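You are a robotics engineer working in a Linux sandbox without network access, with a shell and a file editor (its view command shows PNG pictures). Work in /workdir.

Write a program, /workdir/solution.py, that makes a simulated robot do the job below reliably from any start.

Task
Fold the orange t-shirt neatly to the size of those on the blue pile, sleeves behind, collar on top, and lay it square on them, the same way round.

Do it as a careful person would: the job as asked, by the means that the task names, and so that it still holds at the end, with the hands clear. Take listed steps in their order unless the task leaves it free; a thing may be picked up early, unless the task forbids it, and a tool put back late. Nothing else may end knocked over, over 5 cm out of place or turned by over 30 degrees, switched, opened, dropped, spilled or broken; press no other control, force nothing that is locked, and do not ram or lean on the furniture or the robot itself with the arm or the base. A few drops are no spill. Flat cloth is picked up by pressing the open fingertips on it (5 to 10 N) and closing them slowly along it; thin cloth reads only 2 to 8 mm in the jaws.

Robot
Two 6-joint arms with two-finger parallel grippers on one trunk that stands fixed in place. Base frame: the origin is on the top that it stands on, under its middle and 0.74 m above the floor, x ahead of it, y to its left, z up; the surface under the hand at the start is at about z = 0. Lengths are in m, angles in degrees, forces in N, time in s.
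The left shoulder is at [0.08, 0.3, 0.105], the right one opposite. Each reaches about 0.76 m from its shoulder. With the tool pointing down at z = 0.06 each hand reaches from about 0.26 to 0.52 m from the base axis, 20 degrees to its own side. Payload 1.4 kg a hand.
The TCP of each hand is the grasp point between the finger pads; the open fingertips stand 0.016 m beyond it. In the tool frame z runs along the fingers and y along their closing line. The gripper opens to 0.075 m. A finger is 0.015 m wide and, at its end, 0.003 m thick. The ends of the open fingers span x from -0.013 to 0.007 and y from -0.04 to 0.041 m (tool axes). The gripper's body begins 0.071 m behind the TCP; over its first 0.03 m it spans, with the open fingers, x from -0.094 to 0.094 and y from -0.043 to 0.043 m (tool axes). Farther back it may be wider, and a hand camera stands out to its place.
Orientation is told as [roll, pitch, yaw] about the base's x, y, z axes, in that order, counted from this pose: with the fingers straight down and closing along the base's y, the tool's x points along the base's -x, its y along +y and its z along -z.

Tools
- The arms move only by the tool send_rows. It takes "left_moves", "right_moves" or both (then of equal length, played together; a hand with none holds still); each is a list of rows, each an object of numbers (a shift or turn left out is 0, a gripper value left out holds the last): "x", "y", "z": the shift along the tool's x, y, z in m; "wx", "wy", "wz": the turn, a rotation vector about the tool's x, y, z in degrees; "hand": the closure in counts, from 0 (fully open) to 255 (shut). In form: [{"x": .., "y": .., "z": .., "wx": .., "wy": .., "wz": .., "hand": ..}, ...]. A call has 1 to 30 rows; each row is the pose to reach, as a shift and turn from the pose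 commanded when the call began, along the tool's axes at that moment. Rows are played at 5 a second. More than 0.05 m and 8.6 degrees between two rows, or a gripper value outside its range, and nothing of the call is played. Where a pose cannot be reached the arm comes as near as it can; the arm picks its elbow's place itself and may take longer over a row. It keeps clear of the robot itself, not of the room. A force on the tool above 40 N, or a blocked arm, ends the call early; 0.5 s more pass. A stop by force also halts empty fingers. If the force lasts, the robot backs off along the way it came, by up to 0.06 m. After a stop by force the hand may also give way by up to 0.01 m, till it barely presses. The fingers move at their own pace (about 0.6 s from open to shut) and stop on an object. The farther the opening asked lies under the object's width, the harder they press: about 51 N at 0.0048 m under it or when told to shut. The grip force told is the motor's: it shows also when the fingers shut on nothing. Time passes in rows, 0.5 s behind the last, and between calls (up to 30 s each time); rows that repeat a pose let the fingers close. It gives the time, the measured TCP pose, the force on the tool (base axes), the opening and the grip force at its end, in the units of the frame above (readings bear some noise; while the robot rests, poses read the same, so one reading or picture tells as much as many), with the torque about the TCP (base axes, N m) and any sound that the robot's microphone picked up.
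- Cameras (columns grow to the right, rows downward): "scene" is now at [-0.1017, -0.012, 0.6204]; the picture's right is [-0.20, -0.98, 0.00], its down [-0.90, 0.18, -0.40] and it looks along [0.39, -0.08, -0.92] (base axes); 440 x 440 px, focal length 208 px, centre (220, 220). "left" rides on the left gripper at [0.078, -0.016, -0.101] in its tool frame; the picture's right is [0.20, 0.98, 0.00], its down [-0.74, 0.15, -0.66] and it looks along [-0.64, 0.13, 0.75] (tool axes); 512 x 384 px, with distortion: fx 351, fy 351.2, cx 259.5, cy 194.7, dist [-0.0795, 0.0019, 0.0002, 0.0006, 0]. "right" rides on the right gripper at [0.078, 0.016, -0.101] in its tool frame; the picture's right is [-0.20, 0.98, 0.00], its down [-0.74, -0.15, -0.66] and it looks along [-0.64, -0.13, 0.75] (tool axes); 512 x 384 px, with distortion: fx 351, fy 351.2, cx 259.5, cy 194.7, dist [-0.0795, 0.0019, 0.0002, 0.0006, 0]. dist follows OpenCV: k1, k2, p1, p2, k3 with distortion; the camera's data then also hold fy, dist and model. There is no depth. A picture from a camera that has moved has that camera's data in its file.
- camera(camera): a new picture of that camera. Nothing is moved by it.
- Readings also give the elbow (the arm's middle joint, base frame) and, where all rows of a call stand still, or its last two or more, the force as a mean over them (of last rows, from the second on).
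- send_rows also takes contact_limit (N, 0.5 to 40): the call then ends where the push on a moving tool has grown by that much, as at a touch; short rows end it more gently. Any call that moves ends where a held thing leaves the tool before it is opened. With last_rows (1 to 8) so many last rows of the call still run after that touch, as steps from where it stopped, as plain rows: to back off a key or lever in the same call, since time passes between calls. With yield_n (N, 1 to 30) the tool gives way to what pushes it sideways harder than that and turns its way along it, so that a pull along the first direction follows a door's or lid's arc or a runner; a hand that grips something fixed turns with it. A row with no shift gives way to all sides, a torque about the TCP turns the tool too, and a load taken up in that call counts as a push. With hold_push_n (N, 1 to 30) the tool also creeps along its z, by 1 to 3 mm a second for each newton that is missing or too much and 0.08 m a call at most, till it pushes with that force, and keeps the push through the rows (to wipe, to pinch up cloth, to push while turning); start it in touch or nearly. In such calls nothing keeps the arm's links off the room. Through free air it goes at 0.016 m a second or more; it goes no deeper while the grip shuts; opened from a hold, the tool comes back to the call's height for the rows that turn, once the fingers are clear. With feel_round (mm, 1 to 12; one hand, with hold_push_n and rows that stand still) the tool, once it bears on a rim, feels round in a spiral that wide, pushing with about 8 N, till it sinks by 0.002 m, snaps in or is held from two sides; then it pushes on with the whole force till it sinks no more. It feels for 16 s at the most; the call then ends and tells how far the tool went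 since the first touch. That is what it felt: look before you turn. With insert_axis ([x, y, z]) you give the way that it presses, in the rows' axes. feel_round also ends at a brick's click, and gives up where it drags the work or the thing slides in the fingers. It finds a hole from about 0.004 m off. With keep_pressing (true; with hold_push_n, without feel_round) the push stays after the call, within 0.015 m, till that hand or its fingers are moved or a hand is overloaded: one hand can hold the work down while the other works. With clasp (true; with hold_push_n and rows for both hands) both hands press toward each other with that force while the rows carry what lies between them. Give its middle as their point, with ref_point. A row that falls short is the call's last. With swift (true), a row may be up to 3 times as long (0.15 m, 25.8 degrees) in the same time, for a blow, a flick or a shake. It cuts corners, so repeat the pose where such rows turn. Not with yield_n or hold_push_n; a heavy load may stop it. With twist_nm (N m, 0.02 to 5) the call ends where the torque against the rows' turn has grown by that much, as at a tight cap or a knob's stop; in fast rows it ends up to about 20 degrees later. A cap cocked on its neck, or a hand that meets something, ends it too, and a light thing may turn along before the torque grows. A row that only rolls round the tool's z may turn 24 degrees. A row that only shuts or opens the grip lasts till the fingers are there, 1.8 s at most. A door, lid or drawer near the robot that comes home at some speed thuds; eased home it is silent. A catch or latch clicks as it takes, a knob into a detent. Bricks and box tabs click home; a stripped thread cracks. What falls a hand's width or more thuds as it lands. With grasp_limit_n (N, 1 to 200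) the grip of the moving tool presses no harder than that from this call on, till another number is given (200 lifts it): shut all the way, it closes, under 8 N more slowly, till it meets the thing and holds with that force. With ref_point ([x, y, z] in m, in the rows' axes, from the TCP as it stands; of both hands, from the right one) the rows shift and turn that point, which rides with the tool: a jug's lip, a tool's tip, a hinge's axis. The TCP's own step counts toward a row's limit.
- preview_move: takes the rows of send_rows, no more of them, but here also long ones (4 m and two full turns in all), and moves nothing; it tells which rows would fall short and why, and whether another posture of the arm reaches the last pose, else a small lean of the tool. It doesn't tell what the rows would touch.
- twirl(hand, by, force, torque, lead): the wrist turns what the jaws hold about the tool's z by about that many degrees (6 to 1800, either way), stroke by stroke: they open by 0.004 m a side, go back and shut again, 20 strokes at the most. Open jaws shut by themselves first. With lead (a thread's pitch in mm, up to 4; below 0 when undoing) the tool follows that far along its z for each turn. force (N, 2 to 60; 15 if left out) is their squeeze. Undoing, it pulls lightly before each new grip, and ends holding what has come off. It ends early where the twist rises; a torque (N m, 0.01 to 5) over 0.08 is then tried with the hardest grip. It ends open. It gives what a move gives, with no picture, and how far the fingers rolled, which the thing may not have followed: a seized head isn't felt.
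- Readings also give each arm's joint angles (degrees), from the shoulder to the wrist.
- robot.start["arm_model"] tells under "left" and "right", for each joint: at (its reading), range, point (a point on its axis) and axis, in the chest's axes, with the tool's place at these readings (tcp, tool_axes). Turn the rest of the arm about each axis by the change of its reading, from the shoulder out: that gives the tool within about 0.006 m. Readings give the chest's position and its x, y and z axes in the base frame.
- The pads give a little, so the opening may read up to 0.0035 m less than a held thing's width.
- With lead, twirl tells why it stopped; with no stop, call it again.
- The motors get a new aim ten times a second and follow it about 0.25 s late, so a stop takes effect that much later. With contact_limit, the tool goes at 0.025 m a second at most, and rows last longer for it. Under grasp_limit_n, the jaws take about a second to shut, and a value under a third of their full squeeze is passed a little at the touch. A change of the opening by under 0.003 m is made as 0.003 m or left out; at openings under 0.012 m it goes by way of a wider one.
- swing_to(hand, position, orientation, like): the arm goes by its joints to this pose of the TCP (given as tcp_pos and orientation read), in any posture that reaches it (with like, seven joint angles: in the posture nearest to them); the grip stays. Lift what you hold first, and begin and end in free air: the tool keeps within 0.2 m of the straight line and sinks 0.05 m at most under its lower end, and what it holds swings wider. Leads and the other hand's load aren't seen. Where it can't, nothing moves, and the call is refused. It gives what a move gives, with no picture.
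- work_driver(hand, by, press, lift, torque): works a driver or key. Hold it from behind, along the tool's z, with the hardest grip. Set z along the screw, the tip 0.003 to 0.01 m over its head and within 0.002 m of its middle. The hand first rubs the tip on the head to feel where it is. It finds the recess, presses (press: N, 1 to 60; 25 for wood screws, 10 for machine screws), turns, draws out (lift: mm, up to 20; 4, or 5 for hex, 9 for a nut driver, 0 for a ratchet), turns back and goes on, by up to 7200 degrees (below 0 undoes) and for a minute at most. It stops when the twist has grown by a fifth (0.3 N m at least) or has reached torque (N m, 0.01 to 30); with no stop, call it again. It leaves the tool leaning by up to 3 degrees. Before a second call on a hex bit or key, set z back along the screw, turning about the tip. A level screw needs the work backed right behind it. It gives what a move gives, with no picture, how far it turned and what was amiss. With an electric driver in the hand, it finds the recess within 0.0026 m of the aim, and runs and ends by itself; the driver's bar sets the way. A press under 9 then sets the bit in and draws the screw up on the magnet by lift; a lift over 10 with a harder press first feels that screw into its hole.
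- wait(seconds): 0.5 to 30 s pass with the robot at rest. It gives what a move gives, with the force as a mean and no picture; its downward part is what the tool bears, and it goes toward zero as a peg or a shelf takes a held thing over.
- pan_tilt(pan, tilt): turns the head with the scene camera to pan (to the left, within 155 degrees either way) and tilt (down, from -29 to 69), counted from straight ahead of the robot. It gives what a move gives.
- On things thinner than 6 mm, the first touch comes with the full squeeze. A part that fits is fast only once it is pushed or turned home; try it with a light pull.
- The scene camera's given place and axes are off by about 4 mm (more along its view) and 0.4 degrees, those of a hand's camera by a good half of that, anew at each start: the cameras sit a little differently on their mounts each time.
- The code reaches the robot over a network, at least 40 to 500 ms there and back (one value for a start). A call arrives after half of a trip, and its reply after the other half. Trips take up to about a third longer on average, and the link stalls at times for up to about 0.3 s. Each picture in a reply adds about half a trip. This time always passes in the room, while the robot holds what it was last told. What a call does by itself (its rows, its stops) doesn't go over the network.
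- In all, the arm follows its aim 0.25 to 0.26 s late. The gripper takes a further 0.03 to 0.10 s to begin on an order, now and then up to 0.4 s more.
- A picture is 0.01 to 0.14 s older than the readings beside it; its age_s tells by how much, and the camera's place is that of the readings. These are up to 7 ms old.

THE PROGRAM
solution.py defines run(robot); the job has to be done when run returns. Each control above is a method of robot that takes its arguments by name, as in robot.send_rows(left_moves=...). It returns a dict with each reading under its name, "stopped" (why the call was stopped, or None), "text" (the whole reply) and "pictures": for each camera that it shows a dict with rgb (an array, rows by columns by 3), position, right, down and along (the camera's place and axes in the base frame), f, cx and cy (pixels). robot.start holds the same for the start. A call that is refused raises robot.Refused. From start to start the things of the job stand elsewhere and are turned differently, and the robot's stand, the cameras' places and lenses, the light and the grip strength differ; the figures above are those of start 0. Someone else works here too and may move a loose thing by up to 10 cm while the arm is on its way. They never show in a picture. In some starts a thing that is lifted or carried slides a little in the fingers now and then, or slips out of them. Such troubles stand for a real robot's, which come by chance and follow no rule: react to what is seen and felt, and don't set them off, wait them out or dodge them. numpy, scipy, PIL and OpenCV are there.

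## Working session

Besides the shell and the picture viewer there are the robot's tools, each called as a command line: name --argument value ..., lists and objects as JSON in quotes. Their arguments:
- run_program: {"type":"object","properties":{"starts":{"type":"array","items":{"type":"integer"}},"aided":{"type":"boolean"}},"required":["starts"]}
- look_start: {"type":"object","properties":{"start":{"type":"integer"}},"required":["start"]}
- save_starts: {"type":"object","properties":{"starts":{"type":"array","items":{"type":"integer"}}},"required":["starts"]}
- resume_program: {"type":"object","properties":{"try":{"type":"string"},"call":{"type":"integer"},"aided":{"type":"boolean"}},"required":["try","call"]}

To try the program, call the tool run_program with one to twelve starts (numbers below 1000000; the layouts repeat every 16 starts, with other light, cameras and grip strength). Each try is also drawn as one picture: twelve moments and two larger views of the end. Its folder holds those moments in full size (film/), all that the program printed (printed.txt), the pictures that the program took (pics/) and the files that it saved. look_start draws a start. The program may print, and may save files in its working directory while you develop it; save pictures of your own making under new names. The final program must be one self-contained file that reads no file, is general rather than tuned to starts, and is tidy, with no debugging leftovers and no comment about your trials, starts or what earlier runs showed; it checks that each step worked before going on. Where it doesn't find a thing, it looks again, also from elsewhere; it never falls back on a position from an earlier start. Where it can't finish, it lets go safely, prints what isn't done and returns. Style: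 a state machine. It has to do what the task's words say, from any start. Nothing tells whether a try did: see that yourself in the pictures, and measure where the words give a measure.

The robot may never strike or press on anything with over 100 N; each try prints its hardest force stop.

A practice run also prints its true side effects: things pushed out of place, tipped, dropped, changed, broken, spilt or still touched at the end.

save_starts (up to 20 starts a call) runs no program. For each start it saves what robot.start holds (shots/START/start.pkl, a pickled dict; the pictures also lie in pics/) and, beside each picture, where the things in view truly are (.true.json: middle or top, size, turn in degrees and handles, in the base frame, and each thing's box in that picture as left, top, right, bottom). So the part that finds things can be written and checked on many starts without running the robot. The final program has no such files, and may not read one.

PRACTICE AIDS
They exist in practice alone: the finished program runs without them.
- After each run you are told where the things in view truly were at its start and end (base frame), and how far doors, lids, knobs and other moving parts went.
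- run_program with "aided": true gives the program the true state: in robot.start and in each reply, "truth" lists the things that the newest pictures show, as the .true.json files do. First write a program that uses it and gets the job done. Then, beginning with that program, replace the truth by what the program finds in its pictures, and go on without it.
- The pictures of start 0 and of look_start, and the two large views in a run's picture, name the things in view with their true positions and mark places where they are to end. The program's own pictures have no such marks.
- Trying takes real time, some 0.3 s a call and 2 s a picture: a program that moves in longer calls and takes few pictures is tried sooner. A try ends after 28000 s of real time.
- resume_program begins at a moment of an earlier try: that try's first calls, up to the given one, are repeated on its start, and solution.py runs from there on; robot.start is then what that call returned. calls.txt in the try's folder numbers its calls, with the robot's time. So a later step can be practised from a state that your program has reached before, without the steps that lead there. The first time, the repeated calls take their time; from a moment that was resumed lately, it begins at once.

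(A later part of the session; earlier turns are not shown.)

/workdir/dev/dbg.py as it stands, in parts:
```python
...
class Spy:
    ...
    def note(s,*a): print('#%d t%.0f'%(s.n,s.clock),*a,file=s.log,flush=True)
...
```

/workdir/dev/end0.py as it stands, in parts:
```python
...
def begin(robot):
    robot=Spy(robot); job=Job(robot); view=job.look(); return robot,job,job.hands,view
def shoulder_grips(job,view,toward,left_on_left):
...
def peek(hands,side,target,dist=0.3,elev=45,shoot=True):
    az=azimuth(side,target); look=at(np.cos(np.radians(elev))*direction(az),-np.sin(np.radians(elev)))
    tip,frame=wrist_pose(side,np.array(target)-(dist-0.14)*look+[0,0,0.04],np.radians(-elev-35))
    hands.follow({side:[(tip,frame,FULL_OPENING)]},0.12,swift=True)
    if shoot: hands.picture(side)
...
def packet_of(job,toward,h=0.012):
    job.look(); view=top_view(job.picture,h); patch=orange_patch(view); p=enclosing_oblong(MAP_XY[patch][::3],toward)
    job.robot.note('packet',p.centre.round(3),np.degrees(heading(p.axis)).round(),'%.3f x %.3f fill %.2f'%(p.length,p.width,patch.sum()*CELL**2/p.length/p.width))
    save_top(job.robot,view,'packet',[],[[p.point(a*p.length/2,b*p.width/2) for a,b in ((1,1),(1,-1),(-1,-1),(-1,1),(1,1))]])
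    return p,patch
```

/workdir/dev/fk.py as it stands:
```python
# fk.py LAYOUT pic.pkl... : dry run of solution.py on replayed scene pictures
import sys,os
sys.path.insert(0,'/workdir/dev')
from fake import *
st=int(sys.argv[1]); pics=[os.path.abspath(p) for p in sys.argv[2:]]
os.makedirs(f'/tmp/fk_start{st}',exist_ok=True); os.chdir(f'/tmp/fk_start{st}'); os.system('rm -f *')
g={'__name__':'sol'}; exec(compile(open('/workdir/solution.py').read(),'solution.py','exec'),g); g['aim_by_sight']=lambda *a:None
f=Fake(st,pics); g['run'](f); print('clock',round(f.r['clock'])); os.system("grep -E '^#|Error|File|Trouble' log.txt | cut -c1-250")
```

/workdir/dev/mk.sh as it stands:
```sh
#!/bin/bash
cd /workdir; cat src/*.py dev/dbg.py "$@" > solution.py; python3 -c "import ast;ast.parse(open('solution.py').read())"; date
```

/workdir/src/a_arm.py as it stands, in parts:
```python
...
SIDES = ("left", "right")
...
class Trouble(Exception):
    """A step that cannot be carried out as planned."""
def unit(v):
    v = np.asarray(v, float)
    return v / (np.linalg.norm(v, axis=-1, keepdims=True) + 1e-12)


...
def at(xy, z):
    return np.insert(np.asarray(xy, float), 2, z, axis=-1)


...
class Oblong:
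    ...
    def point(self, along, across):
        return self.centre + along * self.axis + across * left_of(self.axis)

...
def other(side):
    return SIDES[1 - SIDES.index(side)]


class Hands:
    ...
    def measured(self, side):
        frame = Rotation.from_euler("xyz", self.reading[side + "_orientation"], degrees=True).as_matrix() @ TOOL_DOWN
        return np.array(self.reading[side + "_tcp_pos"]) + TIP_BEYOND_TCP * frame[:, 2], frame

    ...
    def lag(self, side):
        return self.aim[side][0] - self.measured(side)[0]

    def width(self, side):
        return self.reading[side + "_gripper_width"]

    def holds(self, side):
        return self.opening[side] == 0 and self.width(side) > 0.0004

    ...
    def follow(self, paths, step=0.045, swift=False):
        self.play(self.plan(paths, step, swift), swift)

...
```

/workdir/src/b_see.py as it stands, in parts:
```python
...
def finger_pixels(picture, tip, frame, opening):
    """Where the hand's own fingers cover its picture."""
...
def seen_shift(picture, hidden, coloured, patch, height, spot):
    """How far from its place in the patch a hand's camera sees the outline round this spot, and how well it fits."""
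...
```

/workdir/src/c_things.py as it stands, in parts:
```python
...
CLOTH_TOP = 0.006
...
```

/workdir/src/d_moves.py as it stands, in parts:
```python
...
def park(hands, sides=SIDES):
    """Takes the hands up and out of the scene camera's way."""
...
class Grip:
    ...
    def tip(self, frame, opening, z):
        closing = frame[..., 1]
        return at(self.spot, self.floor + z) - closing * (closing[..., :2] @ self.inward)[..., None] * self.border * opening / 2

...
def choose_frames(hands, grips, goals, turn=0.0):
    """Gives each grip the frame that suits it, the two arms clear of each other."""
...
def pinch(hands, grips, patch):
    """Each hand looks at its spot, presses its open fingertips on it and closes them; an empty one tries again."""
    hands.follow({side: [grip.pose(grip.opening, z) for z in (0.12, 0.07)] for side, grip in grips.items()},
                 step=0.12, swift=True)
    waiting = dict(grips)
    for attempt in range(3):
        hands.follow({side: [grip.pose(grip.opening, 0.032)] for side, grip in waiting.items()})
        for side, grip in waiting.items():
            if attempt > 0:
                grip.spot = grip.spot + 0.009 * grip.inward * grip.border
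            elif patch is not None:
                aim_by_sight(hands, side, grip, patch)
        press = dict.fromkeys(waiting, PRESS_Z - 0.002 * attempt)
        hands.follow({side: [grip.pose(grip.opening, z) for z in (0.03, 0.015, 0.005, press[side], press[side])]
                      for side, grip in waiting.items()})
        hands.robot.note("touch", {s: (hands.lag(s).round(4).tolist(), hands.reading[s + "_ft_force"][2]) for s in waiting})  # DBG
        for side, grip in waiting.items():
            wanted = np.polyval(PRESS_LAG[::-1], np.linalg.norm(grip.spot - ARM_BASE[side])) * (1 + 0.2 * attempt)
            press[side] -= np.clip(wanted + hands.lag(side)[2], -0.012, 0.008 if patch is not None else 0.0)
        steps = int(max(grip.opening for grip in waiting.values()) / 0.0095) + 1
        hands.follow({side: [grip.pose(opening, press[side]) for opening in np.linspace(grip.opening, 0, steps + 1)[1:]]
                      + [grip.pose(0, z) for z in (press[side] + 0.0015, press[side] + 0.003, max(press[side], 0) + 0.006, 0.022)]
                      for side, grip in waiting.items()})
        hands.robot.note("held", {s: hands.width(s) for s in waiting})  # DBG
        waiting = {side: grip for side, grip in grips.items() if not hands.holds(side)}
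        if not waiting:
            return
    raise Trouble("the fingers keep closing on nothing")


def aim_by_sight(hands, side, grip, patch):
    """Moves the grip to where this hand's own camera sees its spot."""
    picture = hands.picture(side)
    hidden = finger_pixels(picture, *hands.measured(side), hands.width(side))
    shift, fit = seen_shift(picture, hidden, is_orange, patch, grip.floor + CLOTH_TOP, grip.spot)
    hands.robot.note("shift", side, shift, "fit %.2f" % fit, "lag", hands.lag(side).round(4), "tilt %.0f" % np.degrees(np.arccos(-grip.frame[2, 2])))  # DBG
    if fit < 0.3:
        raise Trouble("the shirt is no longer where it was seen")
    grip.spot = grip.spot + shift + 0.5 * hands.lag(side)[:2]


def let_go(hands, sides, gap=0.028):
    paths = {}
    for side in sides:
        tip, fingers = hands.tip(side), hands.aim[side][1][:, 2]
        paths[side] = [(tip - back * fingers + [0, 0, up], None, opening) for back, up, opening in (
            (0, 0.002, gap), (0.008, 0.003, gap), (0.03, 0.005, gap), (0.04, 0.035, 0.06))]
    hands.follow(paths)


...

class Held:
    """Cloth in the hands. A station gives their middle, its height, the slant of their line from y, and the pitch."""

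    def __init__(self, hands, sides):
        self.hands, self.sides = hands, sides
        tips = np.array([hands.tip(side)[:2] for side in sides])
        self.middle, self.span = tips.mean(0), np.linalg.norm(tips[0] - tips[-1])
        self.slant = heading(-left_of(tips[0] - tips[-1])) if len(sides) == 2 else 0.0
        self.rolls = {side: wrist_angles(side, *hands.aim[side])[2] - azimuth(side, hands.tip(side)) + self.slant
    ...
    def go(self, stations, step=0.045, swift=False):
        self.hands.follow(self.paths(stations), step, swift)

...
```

View /tmp/a.png

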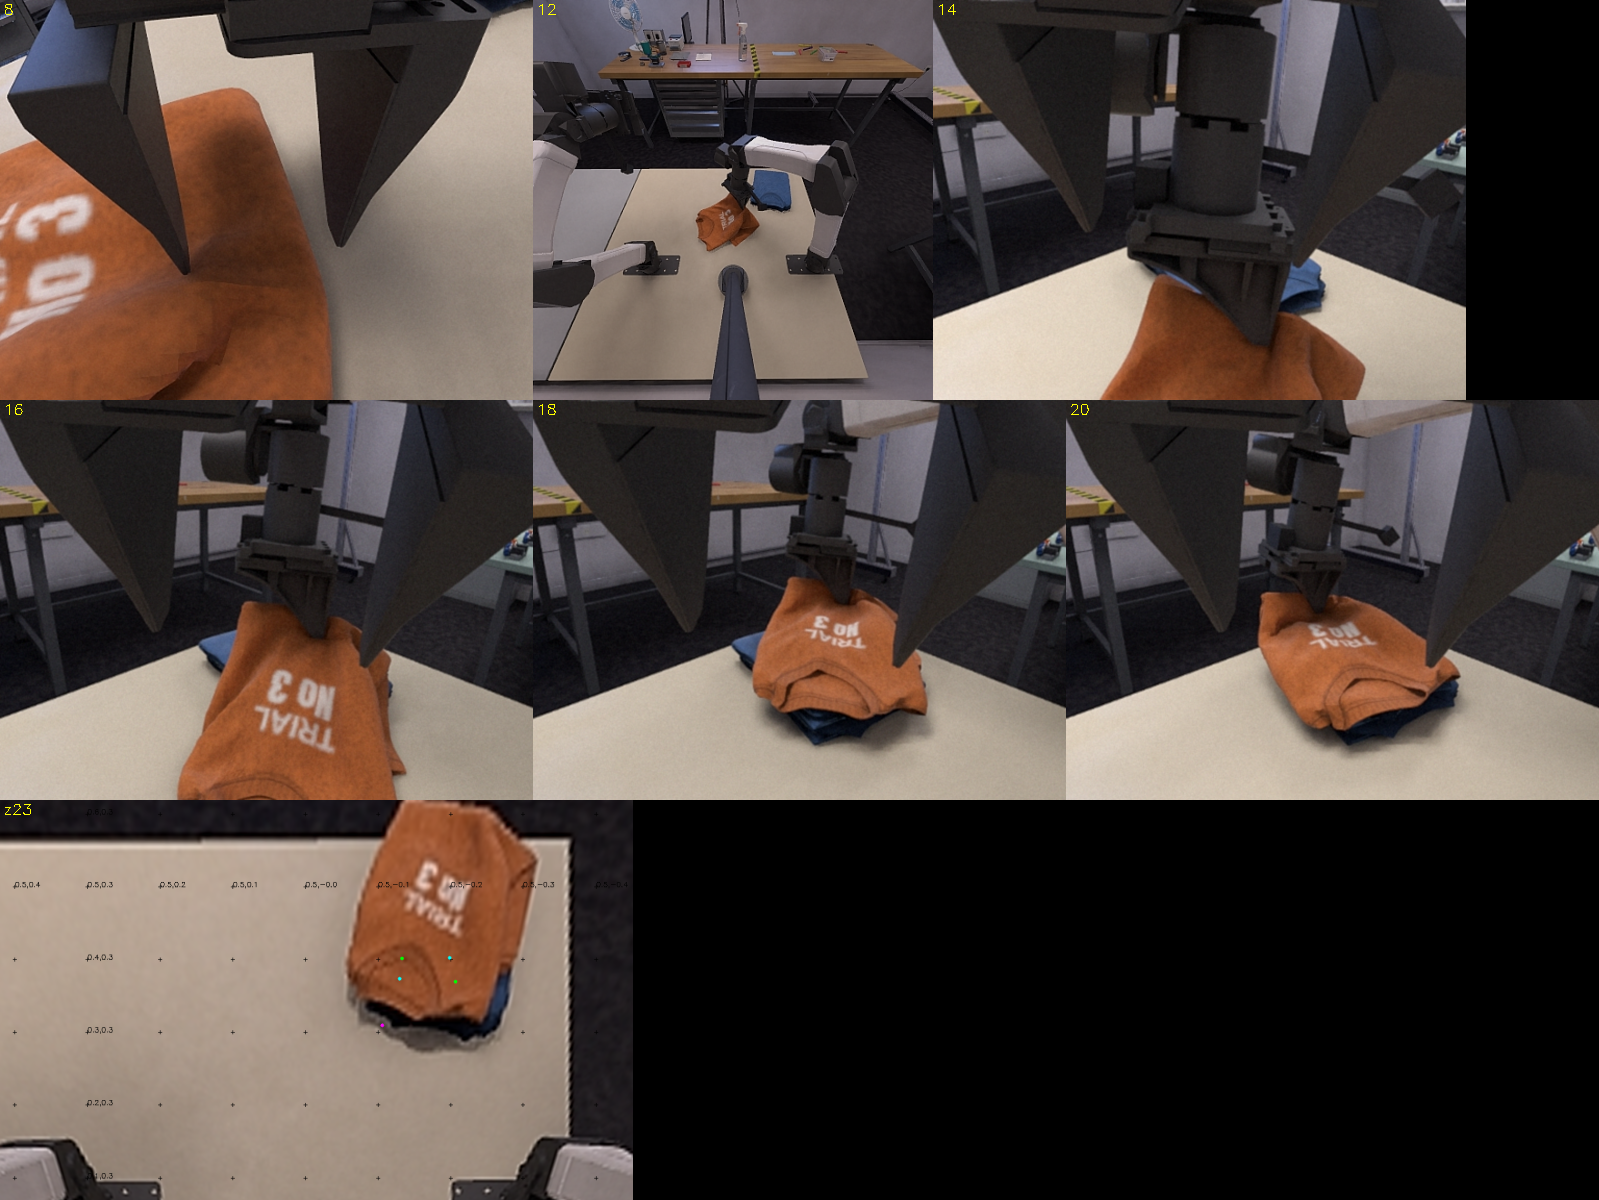

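```bash
cd /workdir && python3 - <<'E'
p='src/d_moves.py'; s=open(p).read()
s=s.replace('''            elif patch is not None:
                aim_by_sight(hands, side, grip, patch)''','''            elif patch is not None:
                grip.spot = sighted(hands, side, grip.spot, patch, grip.floor + CLOTH_TOP)''')
a=s.index('def aim_by_sight'); b=s.index('def let_go')
s=s[:a]+'''def sighted(hands, side, spot, patch, height):
    """Where this hand has to be sent to come to the spot, as its own camera sees it."""
    picture = hands.picture(side)
    hidden = finger_pixels(picture, *hands.measured(side), hands.width(side))
    shift, fit = seen_shift(picture, hidden, is_orange, patch, height, spot)
    hands.robot.note("shift", side, shift, "fit %.2f" % fit, "lag", hands.lag(side).round(4), "tilt %.0f" % np.degrees(np.arccos(-hands.aim[side][1][2, 2])))  # DBG
    if fit < 0.3:
        raise Trouble("the shirt is no longer where it was seen")
    return spot + shift + 0.5 * hands.lag(side)[:2]


'''+s[b:]
s=s.replace('''class Held:''','''def sight_goals(hands, grips, goals, way, patch):
    """The empty hands try the places that they are to come to later, arriving along way; returns the corrected places."""
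    hands.follow({side: [(at(goals[side] - back * way, z), grip.frame, 0.02) for back, z in ((0.06, 0.13), (0.03, 0.085))]
                  for side, grip in grips.items()}, step=0.12, swift=True)
    hands.follow({side: [(at(goals[side], 0.04), grip.frame, None)] for side, grip in grips.items()})
    seen = {side: sighted(hands, side, goals[side], patch, CLOTH_TOP) for side in grips}
    hands.follow({side: [(at(goals[side], 0.1), grip.frame, None)] for side, grip in grips.items()}, step=0.12, swift=True)
    return seen


def fold_back(hands, goals, way):
    """Draws the strip forward as far as is needed, carries its shoulders back along way to the goals, and lets go."""
    taut = {side: 0.004 * unit(goals[side] - goals[other(side)]) for side in SIDES}
    arc = ((0.3, 0.13), (0.2, 0.175), (0.1, 0.15), (0.03, 0.085), (0, 0.034))
    hands.follow({side: [(at(hands.tip(side)[:2], 0.05), None, None)]
                  + [(at(goal + taut[side] - back * way, z), None, None) for back, z in arc]
                  for side, goal in goals.items()}, step=0.035)
    hands.picture("left")  # DBG
    slipped = not all(hands.holds(side) for side in SIDES)
    comb = ((0, 0, 0), (0.008, 0, 0.028), (0.008, 0, 0.028), (0.02, 0.004, 0.028), (0.035, 0.016, 0.028), (0.04, 0.05, 0.028))
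    hands.follow({side: [(hands.tip(side) + at(ahead * way, up), None, opening) for ahead, up, opening in comb] for side in SIDES})
    if slipped:
        raise Trouble("a shoulder slipped out of the fingers")


class Held:''')
open(p,'w').write(s)
p='dev/fk.py'; s=open(p).read(); s=s.replace("g['aim_by_sight']=lambda *a:None","g['sighted']=lambda h,s,spot,*a:spot"); open(p,'w').write(s)
E
grep -n aim_by_sight dev/dry.py
cat > dev/e2.py <<'E'
def run(robot):
    robot,job,hands,view=begin(robot)
    try:
        strip,grips,patch=shoulder_grips(job,view,[-0.4,-1],False); a=strip.axis; D=0.12
        goals={s:g.spot-(strip.length-0.047-0.032-D)*a for s,g in grips.items()}
        choose_frames(hands,grips,goals); robot.note(goals, 'hem', strip.point(-strip.length/2+D,0))
        goals=sight_goals(hands,grips,goals,-a,patch)
        pinch(hands,grips,patch)
        fold_back(hands,goals,-a)
        p,_=packet_of(job,a)
        peek(hands,'right',at(p.centre,0.02),0.3,40); park(hands)
    except Exception as e:
        robot.note('EXC',traceback.format_exc()); print('EXC',e)
E
dev/mk.sh dev/end0.py dev/e2.py; python3 dev/fk.py 1 runs/068_start33/cam106.pkl
```

```text
7:aim_by_sight=lambda *a:None
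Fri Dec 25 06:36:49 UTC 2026
#4 t1 pile [ 0.406 -0.184] 172.0 0.210850682485964 0.18409595596101308 0.5720000000000001 {'left': np.float64(0.5), 'right': np.float64(0.366)} {'left': np.float64(0.49), 'right': np.float64(0.45599999999999996)}
#4 t1 strip [0.26975991 0.19403305] -117.3014094863518 0.42880546696590804 0.19802275397938537
#4 t1 {'left': array([0.2317267 , 0.28389007]), 'right': array([0.36503781, 0.21507892])} hem [0.31305974 0.27791989]
#10 t10 touch {'left': ([0.0, 0.0, -0.0], -0.3), 'right': ([-0.0, -0.0, -0.0], 1.1)}
#11 t12 held {'left': 0.003, 'right': 0.003}
#16 t21 packet [0.266 0.192] -117.0 0.425 x 0.196 fill 1.00
clock 24
```

resume_program --try "068_start33" --call 106 --aided true

```text
start 33: the program ran to its end; ended at 195 s after 5 calls; force stops 0; side effects: none; picture: runs/072_start33/film.png
truly, at the start (base frame, m): orange t-shirt middle [0.357, 0.169, 0.028], its own corners (two of the hem, then the upper outer ends) [[0.418, 0.147, 0.002], [0.396, 0.236, 0.002], [0.367, 0.265, 0.001], [0.395, 0.084, 0.001]], the middle of its top edge [0.258, 0.197, 0.002], 20% lying open; folded blue t-shirt middle [0.404, -0.183, 0.031], turned 81.0 degrees; folded blue t-shirt middle [0.394, -0.181, 0.01], turned 78.0 degrees
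truly, at the end (base frame, m): orange t-shirt middle [0.261, 0.18, 0.007], its own corners (two of the hem, then the upper outer ends) [[0.32, 0.398, 0.018], [0.399, 0.355, 0.011], [0.193, 0.119, 0.019], [0.231, 0.066, 0.01]], the middle of its top edge [0.182, -0.002, 0.002], 57% lying open; folded blue t-shirt middle [0.404, -0.183, 0.031], turned 81.0 degrees; folded blue t-shirt middle [0.394, -0.181, 0.01], turned 78.0 degrees
EXC a move ended early: it fell short
```

```bash
cd /workdir && ls && ls runs | tail -8 && cat runs/072_start33/log.txt | tail -40; cat runs/072_start33/printed.txt | tail -20; wc -l src/*.py dev/*.py
```

```text
dev
pics
runs
shots
solution.py
src
start0
068_start42
068_start43
068_start44
068_start45
069_start44
070_start33
071_start33
072_start33
  1 send_rows t185.4 w0 L [0.3842, 0.3097, 0.3444] F[-0.8, 0.8, -1.7] w0.0750 g0 R [0.3837, -0.3109, 0.3466] F[1.1, 0.2, 0.9] w0.0750 g0 n=1
  2 swing_to t186.2 w1 R [0.3843, -0.3099, 0.3464] F[1.2, -0.4, 3.9] w0.0750 g0
  3 swing_to t187.1 w1 L [0.3846, 0.3096, 0.3449] F[-0.1, 0.8, -2.4] w0.0750 g0
  4 camera t187.1 w2 scene oc [[0.32, 0.398, 0.018], [0.399, 0.355, 0.011], [0.193, 0.119, 0.019], [0.231, 0.066, 0.01]] neck [0.182, -0.002, 0.002] open 0.57 top 0.038
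#4 t187 pile [ 0.406 -0.183] 171.0 0.21116412014562383 0.18302992493318804 0.5720000000000001 {'left': np.float64(0.5), 'right': np.float64(0.366)} {'left': np.float64(0.49), 'right': np.float64(0.45599999999999996)}
#4 t187 strip [0.26978127 0.1944363 ] -117.3014094863518 0.42985542868059284 0.19800584299568996
#4 t187 {'left': array([0.23199637, 0.28475593]), 'right': array([0.36529245, 0.21595254])} hem [0.31332189 0.27878963]
  5 send_rows t194.5 w9 L [0.2069, 0.2499, 0.1085] F[-0.7, -0.2, 0.1] w0.0204 g0 R [0.3523, 0.1821, 0.1028] F[-8.8, -9.0, -3.6] w0.0204 g0 n=6 | left hand out of reach, approached as far as the arm can: row 6 (row 6: the arm would meet the robot's body; short by 0.012 m and 1.0 degrees)
#5 t194 EXC Traceback (most recent call last):
  File "solution.py", line 1295, in run
    goals=sight_goals(hands,grips,goals,-a,patch)
  File "solution.py", line 748, in sight_goals
    hands.follow({side: [(at(goals[side] - back * way, z), grip.frame, 0.02) for back, z in ((0.06, 0.13), (0.03, 0.085))]
    ~~~~~~~~~~~~^^^^^^^^^^^^^^^^^^^^^^^^^^^^^^^^^^^^^^^^^^^^^^^^^^^^^^^^^^^^^^^^^^^^^^^^^^^^^^^^^^^^^^^^^^^^^^^^^^^^^^^^^^
                  for side, grip in grips.items()}, step=0.12, swift=True)
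                  ^^^^^^^^^^^^^^^^^^^^^^^^^^^^^^^^^^^^^^^^^^^^^^^^^^^^^^^^
  File "solution.py", line 315, in follow
    self.play(self.plan(paths, step, swift), swift)
    ~~~~~~~~~^^^^^^^^^^^^^^^^^^^^^^^^^^^^^^^^^^^^^^
  File "solution.py", line 329, in play
    raise Trouble(f"a move ended early: {self.reading['stopped'] or 'it fell short'}")
<run_path>.Trouble: a move ended early: it fell short

EXC a move ended early: it fell short
   336 src/a_arm.py
   106 src/b_see.py
   158 src/c_things.py
   238 src/d_moves.py
   152 src/e_plan.py
   225 src/f_job.py
    12 dev/calib.py
     1 dev/cap.py
   129 dev/common.py
    12 dev/crop.py
    43 dev/dbg.py
    37 dev/dry.py
    21 dev/e1.py
    13 dev/e2.py
    19 dev/e3.py
    30 dev/end0.py
    79 dev/exp1.py
    22 dev/exp10.py
     8 dev/exp11.py
    23 dev/exp12.py
    26 dev/exp13.py
    26 dev/exp14.py
    26 dev/exp15.py
    23 dev/exp16.py
    21 dev/exp17.py
    20 dev/exp18.py
    21 dev/exp19.py
    27 dev/exp2.py
    22 dev/exp20.py
     9 dev/exp21.py
    21 dev/exp22.py
    20 dev/exp23.py
    23 dev/exp24.py
    23 dev/exp25.py
    23 dev/exp26.py
    13 dev/exp27.py
    24 dev/exp28.py
    17 dev/exp29.py
    26 dev/exp3.py
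    14 dev/exp30.py
    16 dev/exp31.py
    33 dev/exp32.py
    18 dev/exp4.py
    10 dev/exp5.py
    16 dev/exp6.py
    20 dev/exp7.py
    16 dev/exp8.py
    22 dev/exp9.py
    35 dev/fake.py
    21 dev/feas.py
    19 dev/feas2.py
    39 dev/fitcol.py
    18 dev/fitcol2.py
    44 dev/fitcol3.py
     8 dev/fk.py
    46 dev/kin.py
    13 dev/lasts.py
    15 dev/layouts.py
    12 dev/ld.py
    45 dev/lib0.py
    14 dev/mont.py
    11 dev/pick.py
    24 dev/pinches.py
    14 dev/reachmap.py
    19 dev/sheet.py
    19 dev/show.py
     7 dev/spans.py
    44 dev/t_cal.py
    20 dev/t_corn.py
    15 dev/t_face.py
    17 dev/t_fit.py
    15 dev/t_kin.py
     6 dev/t_pile.py
    17 dev/t_plan.py
    19 dev/t_ref.py
    18 dev/top.py
     5 dev/tr.py
    11 dev/v_pile.py
    21 dev/zoom.py
  2871 total
```

```bash
cd /workdir && cat src/a_arm.py
```

```text
import itertools

import cv2
import numpy as np
from scipy import ndimage, optimize
from scipy.spatial.transform import Rotation

# ---------------------------------------------------------------- the arms

SIDES = ("left", "right")
SIGN = {"left": 1, "right": -1}
ARM_BASE = {"left": np.array([0.06, 0.3]), "right": np.array([0.06, -0.3])}
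SHOULDER = np.array([0.02, 0.105])          # out from the first axis, and up
UPPER_ARM, FOREARM, FOREARM_BEND = 0.264, 0.2522, np.radians(13.76)
WRIST_LINK = 0.074
TIP_BEYOND_TCP = 0.016
WRIST_TO_TIP = np.array([0.044, 0.0, 0.166 + TIP_BEYOND_TCP])   # tool axes
JOINT_LOW = np.radians([-140, -60, 20, -85, -80, -114])
JOINT_HIGH = np.radians([140, 115, 168, 85, 80, 114])
TOOL_DOWN = np.diag([-1.0, 1.0, -1.0])
TOOL_AHEAD = np.array([[0.0, 0, 1], [0, 1, 0], [-1, 0, 0]])
FULL_OPENING = 0.075
ELBOW_SIDEWAYS = 0.365                      # the elbows may always go this far out
HAND_BALLS = np.array([[0, 0, -0.03], [-0.045, 0, -0.1], [0.08, 0, -0.124], -WRIST_TO_TIP])
HAND_RADII = np.array([0.025, 0.075, 0.02, 0.055])
GRIPPER_BALLS = np.array([[0, 0.035, -0.015], [0, -0.035, -0.015], [-0.078, 0.052, -0.073], [-0.078, -0.052, -0.073],
                          [-0.06, 0, -0.1], [-0.01, 0.055, -0.085], [-0.01, -0.055, -0.085], [0.087, -0.02, -0.122],
                          [-0.045, 0, -0.176]])          # of the left hand; the right one mirrors it
ARM_RADII = np.array([0.018, 0.018, 0.019, 0.019, 0.036, 0.018, 0.018, 0.016, 0.041,    # gripper
                      0.042, 0.049, 0.09, 0.08])                                        # wrist, upper arm
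HULL_BALLS = np.array([[0, 0, -0.1], [-0.075, 0, -0.1], [0.08, 0, -0.124], -WRIST_TO_TIP])  # housing, camera, wrist
HULL_RADII = np.array([0.05, 0.025, 0.028, 0.048])
ARM_ROOM = 0.006                            # kept free between the arms
HEAD_POST = np.array([[-0.028, 0, 0], [-0.228, 0, 0.5]])
ROW_TURN = np.radians(8.1)
STATION_GAP = 0.05                          # the wrist is checked this often along a path
WRIST_OFFSETS = np.radians(np.stack(np.meshgrid(
    np.arange(-50, 121, 10), np.arange(-45, 46, 15), np.arange(-45, 46, 15)), -1).reshape(-1, 3))


class Trouble(Exception):
    """A step that cannot be carried out as planned."""


def unit(v):
    v = np.asarray(v, float)
    return v / (np.linalg.norm(v, axis=-1, keepdims=True) + 1e-12)


def heading(v):
    return np.arctan2(v[..., 1], v[..., 0])


def direction(angle):
    return np.stack([np.cos(angle), np.sin(angle)], -1)


def left_of(v):
    return np.asarray(v)[..., ::-1] * [-1, 1]


def at(xy, z):
    return np.insert(np.asarray(xy, float), 2, z, axis=-1)


def turned(axis, angle):
    return Rotation.from_rotvec(unit(axis) * np.asarray(angle, float)[..., None]).as_matrix()


def resampled(values, given, wanted):
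    return np.stack([np.interp(wanted, given, column) for column in values.T], -1)


def tool_frame(yaw, tilt):
    """Tool axes with the fingers leaning by tilt toward yaw and closing level, across yaw."""
    angles = np.stack(np.broadcast_arrays(-np.asarray(tilt, float), yaw), -1)
    return Rotation.from_euler("yz", angles).as_matrix() @ TOOL_DOWN


def solve_arm(side, tip, frame):
    """Closed-form inverse kinematics for any number of poses: joints, reachable, elbow, wrist."""
    wrist = tip - frame @ WRIST_TO_TIP
    out = wrist[..., :2] - ARM_BASE[side]
    swing = np.arctan2(out[..., 1], out[..., 0])
    ahead = np.stack([np.cos(swing), np.sin(swing), 0 * swing], -1)
    across = np.stack([-np.sin(swing), np.cos(swing), 0 * swing], -1)
    fingers = frame[..., 2]
    splay = np.arcsin(np.clip((fingers * across).sum(-1), -1, 1))
    pitch = np.arctan2(fingers[..., 2], (fingers * ahead).sum(-1))
    r = np.linalg.norm(out, axis=-1) - WRIST_LINK * np.cos(pitch) - SHOULDER[0]
    z = wrist[..., 2] - WRIST_LINK * np.sin(pitch) - SHOULDER[1]
    cos_bend = (r * r + z * z - UPPER_ARM ** 2 - FOREARM ** 2) / (2 * UPPER_ARM * FOREARM)
    bend = np.arccos(np.clip(cos_bend, -1, 1))
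    upper = np.arctan2(z, r) + np.arctan2(FOREARM * np.sin(bend), UPPER_ARM + FOREARM * np.cos(bend))
    fore = upper - bend - FOREARM_BEND
    below = ahead * np.sin(pitch)[..., None] - np.cos(pitch)[..., None] * [0, 0, 1]
    roll = np.arctan2(-(frame[..., 1] * below).sum(-1), (frame[..., 0] * below).sum(-1))
    joints = np.stack([swing, np.pi / 2 - upper, bend + FOREARM_BEND, fore - pitch, splay, roll], -1)
    elbow = at(ARM_BASE[side], SHOULDER[1]) + ahead * (SHOULDER[0] + UPPER_ARM * np.cos(upper))[..., None]
    elbow[..., 2] += UPPER_ARM * np.sin(upper)
    reachable = ((joints > JOINT_LOW) & (joints < JOINT_HIGH)).all(-1) & (np.abs(cos_bend) < 0.96)
    return joints, reachable, elbow, wrist


def distance_to_segment(points, a, b):
    along, offset = (b - a)[..., None, :], points - a[..., None, :]
    t = np.clip((offset * along).sum(-1) / (along * along).sum(-1), 0, 1)
    return np.linalg.norm(offset - t[..., None] * along, axis=-1)


def balls_on_hand(tip, frame, centres):
    return tip[..., None, :] + np.swapaxes(frame @ centres.T, -1, -2)


def arm_balls(side, tip, frame):
    joints, _, elbow, wrist = solve_arm(side, tip, frame)
    swing, pitch = joints[..., 0], np.pi / 2 - joints[..., 1:4].sum(-1)
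    link = np.stack([np.cos(swing) * np.cos(pitch), np.sin(swing) * np.cos(pitch), np.sin(pitch)], -1)
    back = np.stack([-np.cos(swing) * np.sin(pitch), -np.sin(swing) * np.sin(pitch), np.cos(pitch)], -1)
    upper_arm = elbow + 0.6 * (at(ARM_BASE[side], SHOULDER[1]) - elbow)
    gripper = balls_on_hand(tip, frame, GRIPPER_BALLS * [1, SIGN[side], 1])
    return np.concatenate([gripper, np.stack([wrist + 0.065 * back, wrist - 0.072 * link, elbow, upper_arm], -2)], -2)


def room_between(balls, others):
    """The gap between two arms, each given by its balls."""
    gaps = np.linalg.norm(balls[..., :, None, :] - others[..., None, :, :], axis=-1)
    return (gaps - ARM_RADII[:, None] - ARM_RADII).min((-1, -2))


def room_to_body(side, tip, frame, elbow):
    """How far the hand stays from its own arm and from the head's post."""
    balls, foot = balls_on_hand(tip, frame, HAND_BALLS), at(ARM_BASE[side], 0.0)
    shoulder = at(ARM_BASE[side], SHOULDER[1])
    gaps = np.minimum.reduce([distance_to_segment(balls, foot, shoulder) - 0.058,
                              distance_to_segment(balls, shoulder, elbow) - 0.045,
                              distance_to_segment(balls, *HEAD_POST) - 0.094])
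    return (gaps - HAND_RADII).min(-1)


class Oblong:
    """A rectangle on the table; axis points along its length."""

    def __init__(self, centre, axis, length, width):
        self.centre, self.axis, self.length, self.width = np.asarray(centre, float), unit(axis), length, width

    def point(self, along, across):
        return self.centre + along * self.axis + across * left_of(self.axis)

    def distance(self, xy):
        """Distance from its border, negative inside."""
        beyond = np.abs((xy - self.centre) @ np.c_[self.axis, left_of(self.axis)]) - [self.length / 2, self.width / 2]
        return np.linalg.norm(np.maximum(beyond, 0), axis=-1) + np.minimum(beyond.max(-1), 0)


class Table:
    """What stands round the hands: the top with its edges, the room at the sides, and the pile."""

    def __init__(self):
        self.far, self.edge, self.room = 0.5, dict.fromkeys(SIDES, 0.4), dict.fromkeys(SIDES, 0.42)
        self.pile, self.pile_top = None, 0.042

    def usable(self, side, tip, frame):
        _, reachable, elbow, _ = solve_arm(side, tip, frame)
        hull = balls_on_hand(tip, frame, HULL_BALLS)
        gaps = [hull[..., 2], self.room["left"] - hull[..., 1], self.room["right"] + hull[..., 1]]
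        if self.pile is not None:
            gaps.append(np.hypot(np.maximum(self.pile.distance(hull[..., :2]), 0),
                                 np.maximum(hull[..., 2] - self.pile_top, 0)))
        clear = (np.min(gaps, 0) - HULL_RADII).min(-1) > 0.006
        clear &= SIGN[side] * elbow[..., 1] < max(ELBOW_SIDEWAYS, self.room[side] - 0.06)
        return reachable & clear & (room_to_body(side, tip, frame, elbow) > 0.02)


def wrist_angles(side, tip, frame):
    """Pitch in the arm's plane, splay out of it and roll, the last two kept within their ranges."""
    joints = solve_arm(side, tip, frame)[0]
    pitch = np.pi / 2 - joints[1] - joints[2] - joints[3]
    return np.r_[pitch, np.clip(joints[4:], JOINT_LOW[4:] + 1e-3, JOINT_HIGH[4:] - 1e-3)]


def wrist_frame(side, tip, angles):
    local = Rotation.from_euler("YZX", angles.reshape(-1, 3) * [-1, 1, 1]).as_matrix() @ TOOL_AHEAD
    local = local.reshape(*angles.shape, 3)
    out = tip[..., :2] - ARM_BASE[side]
    aside = np.clip((local @ WRIST_TO_TIP)[..., 1] / np.linalg.norm(out, axis=-1), -1, 1)
    swing = np.arctan2(out[..., 1], out[..., 0]) - np.arcsin(aside)
    return Rotation.from_euler("z", swing.reshape(-1, 1)).as_matrix().reshape(local.shape) @ local


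def eased_wrist(table, side, tips, wanted, others):
    """Wrist angles along a path that keep it in reach and clear, as near to the wanted ones as may be."""
    angles = wanted[1:, None] + WRIST_OFFSETS
    spots = np.broadcast_to(tips[1:, None], angles.shape)
    frames = wrist_frame(side, spots, angles)
    usable = table.usable(side, spots, frames)
    offsets, totals, trail = np.zeros((1, 3)), np.zeros(1), []
    for k, good in enumerate(usable):
        if not good.any():
            raise Trouble(f"the {side} hand cannot reach {tips[k + 1].round(3)}")
        options = WRIST_OFFSETS[good]
        cost = (options ** 2).sum(-1) * (10 if tips[k + 1, 2] < 0.03 else 1)
        if others is not None:
            room = room_between(arm_balls(side, spots[k, good], frames[k, good]), others[k + 1])
            cost = cost + 400 * np.maximum(0, ARM_ROOM + 0.012 - room)
        best = cost.argsort()[:150]
        steps = totals[:, None] + 4 * ((offsets[:, None] - options[best]) ** 2).sum(-1)
        offsets, totals = options[best], steps.min(0) + cost[best]
        trail.append((offsets, steps.argmin(0)))
    eased, choice = wanted.copy(), totals.argmin()
    for k in range(len(trail), 0, -1):
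        eased[k] += trail[k - 1][0][choice]
        choice = trail[k - 1][1][choice]
    return eased


def other(side):
    return SIDES[1 - SIDES.index(side)]


class Hands:
    """Moves the fingertips along paths in the base frame and keeps track of the commanded poses."""

    def __init__(self, robot, table):
        self.robot, self.table = robot, table
        self.reading = robot.start
        self.aim = {side: self.measured(side) for side in SIDES}
        self.opening = dict.fromkeys(SIDES, FULL_OPENING)
        self.adrift = set(SIDES)            # hands whose aims are taken from readings, so some millimetres off

    def measured(self, side):
        frame = Rotation.from_euler("xyz", self.reading[side + "_orientation"], degrees=True).as_matrix() @ TOOL_DOWN
        return np.array(self.reading[side + "_tcp_pos"]) + TIP_BEYOND_TCP * frame[:, 2], frame

    def tip(self, side):
        return self.aim[side][0].copy()

    def lag(self, side):
        return self.aim[side][0] - self.measured(side)[0]

    def width(self, side):
        return self.reading[side + "_gripper_width"]

    def holds(self, side):
        return self.opening[side] == 0 and self.width(side) > 0.0004

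    def picture(self, camera):
        return self.robot.camera(camera=camera)["pictures"][camera]

    def swing(self, side, tip, frame):
        angles = Rotation.from_matrix(frame @ TOOL_DOWN).as_euler("xyz", degrees=True)
        tcp = tip - TIP_BEYOND_TCP * frame[:, 2]
        self.reading = self.robot.swing_to(hand=side, position=tcp.tolist(), orientation=angles.tolist())
        self.aim[side] = (tip, frame)
        self.adrift.discard(side)

    def plan(self, paths, step=0.045, swift=False):
        """Rows for paths: per hand, equally many waypoints (tip, frame or None, opening or None)."""
        states = {side: self._states(side, path) for side, path in paths.items()}
        lengths = np.max([np.linalg.norm(np.diff(state[:, :3], axis=0), axis=1) for state in states.values()], 0)
        corners = np.r_[0, np.cumsum(np.ceil(lengths / STATION_GAP + 1e-6))].astype(int)
        states = {side: resampled(state, corners, np.arange(corners[-1] + 1)) for side, state in states.items()}
        self._ease(states)
        fine = np.linspace(0, corners[-1], 8 * corners[-1] + 1)
        sizes = np.max([self._row_sizes(side, resampled(state, np.arange(len(state)), fine), step, swift)
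                        for side, state in states.items()], 0)
        progress = np.r_[0, np.cumsum(sizes + 1e-6)]
        marks = [np.linspace(a, b, int(b - a + 0.999) + 1 + (b - a < 1e-3))[1:]
                 for a, b in zip(progress[8 * corners[:-1]], progress[8 * corners[1:]])]
        times = np.interp(np.concatenate(marks), progress, fine)
        states = {side: resampled(state, np.arange(len(state)), times) for side, state in states.items()}
        if self._room(states).min() < min(ARM_ROOM, self._room({}).min() - 0.002):
            raise Trouble("the arms would come too near each other")
        return {side: list(zip(*self._poses(side, state), state[:, 6])) for side, state in states.items()}

    def _states(self, side, path):
        """Tip, wrist angles and opening: as they are now, then at each waypoint."""
        (tip, frame), opening = self.aim[side], self.opening[side]
        states = [np.r_[tip, wrist_angles(side, tip, frame), opening]]
        for tip, new_frame, new_opening in path:
            frame = frame if new_frame is None else new_frame
            opening = opening if new_opening is None else new_opening
            states.append(np.r_[tip, wrist_angles(side, np.asarray(tip, float), frame), opening])
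        return np.array(states)

    @staticmethod
    def _poses(side, state):
        return state[:, :3], wrist_frame(side, state[:, :3], state[:, 3:6])

    def _balls(self, side, states):
        return arm_balls(side, *(self._poses(side, states[side]) if side in states else self.aim[side]))

    def _room(self, states):
        return room_between(*(self._balls(side, states) for side in SIDES))

    def _ease(self, states):
        """Turns the wrists away from what was asked where the reach or the other arm needs it."""
        wanted = {side: state[:, 3:6].copy() for side, state in states.items()}
        for side, state in states.items():
            if not self.table.usable(side, *self._poses(side, state[1:])).all():
                state[:, 3:6] = eased_wrist(self.table, side, state[:, :3], wanted[side], None)
        for side in 2 * list(states):
            if self._room(states)[1:].min() > ARM_ROOM + 0.004:
                return
            others = np.broadcast_to(self._balls(other(side), states), (len(states[side]), len(ARM_RADII), 3))
            states[side][:, 3:6] = eased_wrist(self.table, side, states[side][:, :3], wanted[side], others)

    def _row_sizes(self, side, state, step, swift):
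        tips, frames = self._poses(side, state)
        shifts = np.linalg.norm(np.diff(tips - TIP_BEYOND_TCP * frames[:, :, 2], axis=0), axis=1)
        turns = Rotation.from_matrix(np.swapaxes(frames[:-1], 1, 2) @ frames[1:]).magnitude()
        return np.maximum(shifts / step, turns / (3 * ROW_TURN if swift else ROW_TURN))

    def follow(self, paths, step=0.045, swift=False):
        self.play(self.plan(paths, step, swift), swift)

    def play(self, rows, swift=False):
        for first in range(0, len(next(iter(rows.values()))), 30):
            call = {"swift": True} if swift else {}
            for side, part in rows.items():
                part = part[first:first + 30]
                call[side + "_moves"] = [self._row(side, *pose) for pose in part]
                self.aim[side], self.opening[side] = part[-1][:2], part[-1][2]
            self.reading = self.robot.send_rows(**call)
            astray = max(np.linalg.norm(self.lag(side)) for side in rows) > 0.05
            if self.reading["stopped"] or astray or "out of reach" in self.reading["text"]:
                self.adrift.update(rows)
                self.aim.update({side: self.measured(side) for side in rows})
                raise Trouble(f"a move ended early: {self.reading['stopped'] or 'it fell short'}")

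    def _row(self, side, tip, frame, opening):
        tip0, frame0 = self.aim[side]
        shift = frame0.T @ (tip - tip0 - TIP_BEYOND_TCP * (frame - frame0)[:, 2])
        turn = Rotation.from_matrix(frame0.T @ frame).as_rotvec(degrees=True)
        values = [*shift, *turn, np.clip(255 * (1 - opening / FULL_OPENING), 0, 255)]
        return dict(zip(("x", "y", "z", "wx", "wy", "wz", "hand"), map(float, values)))
```

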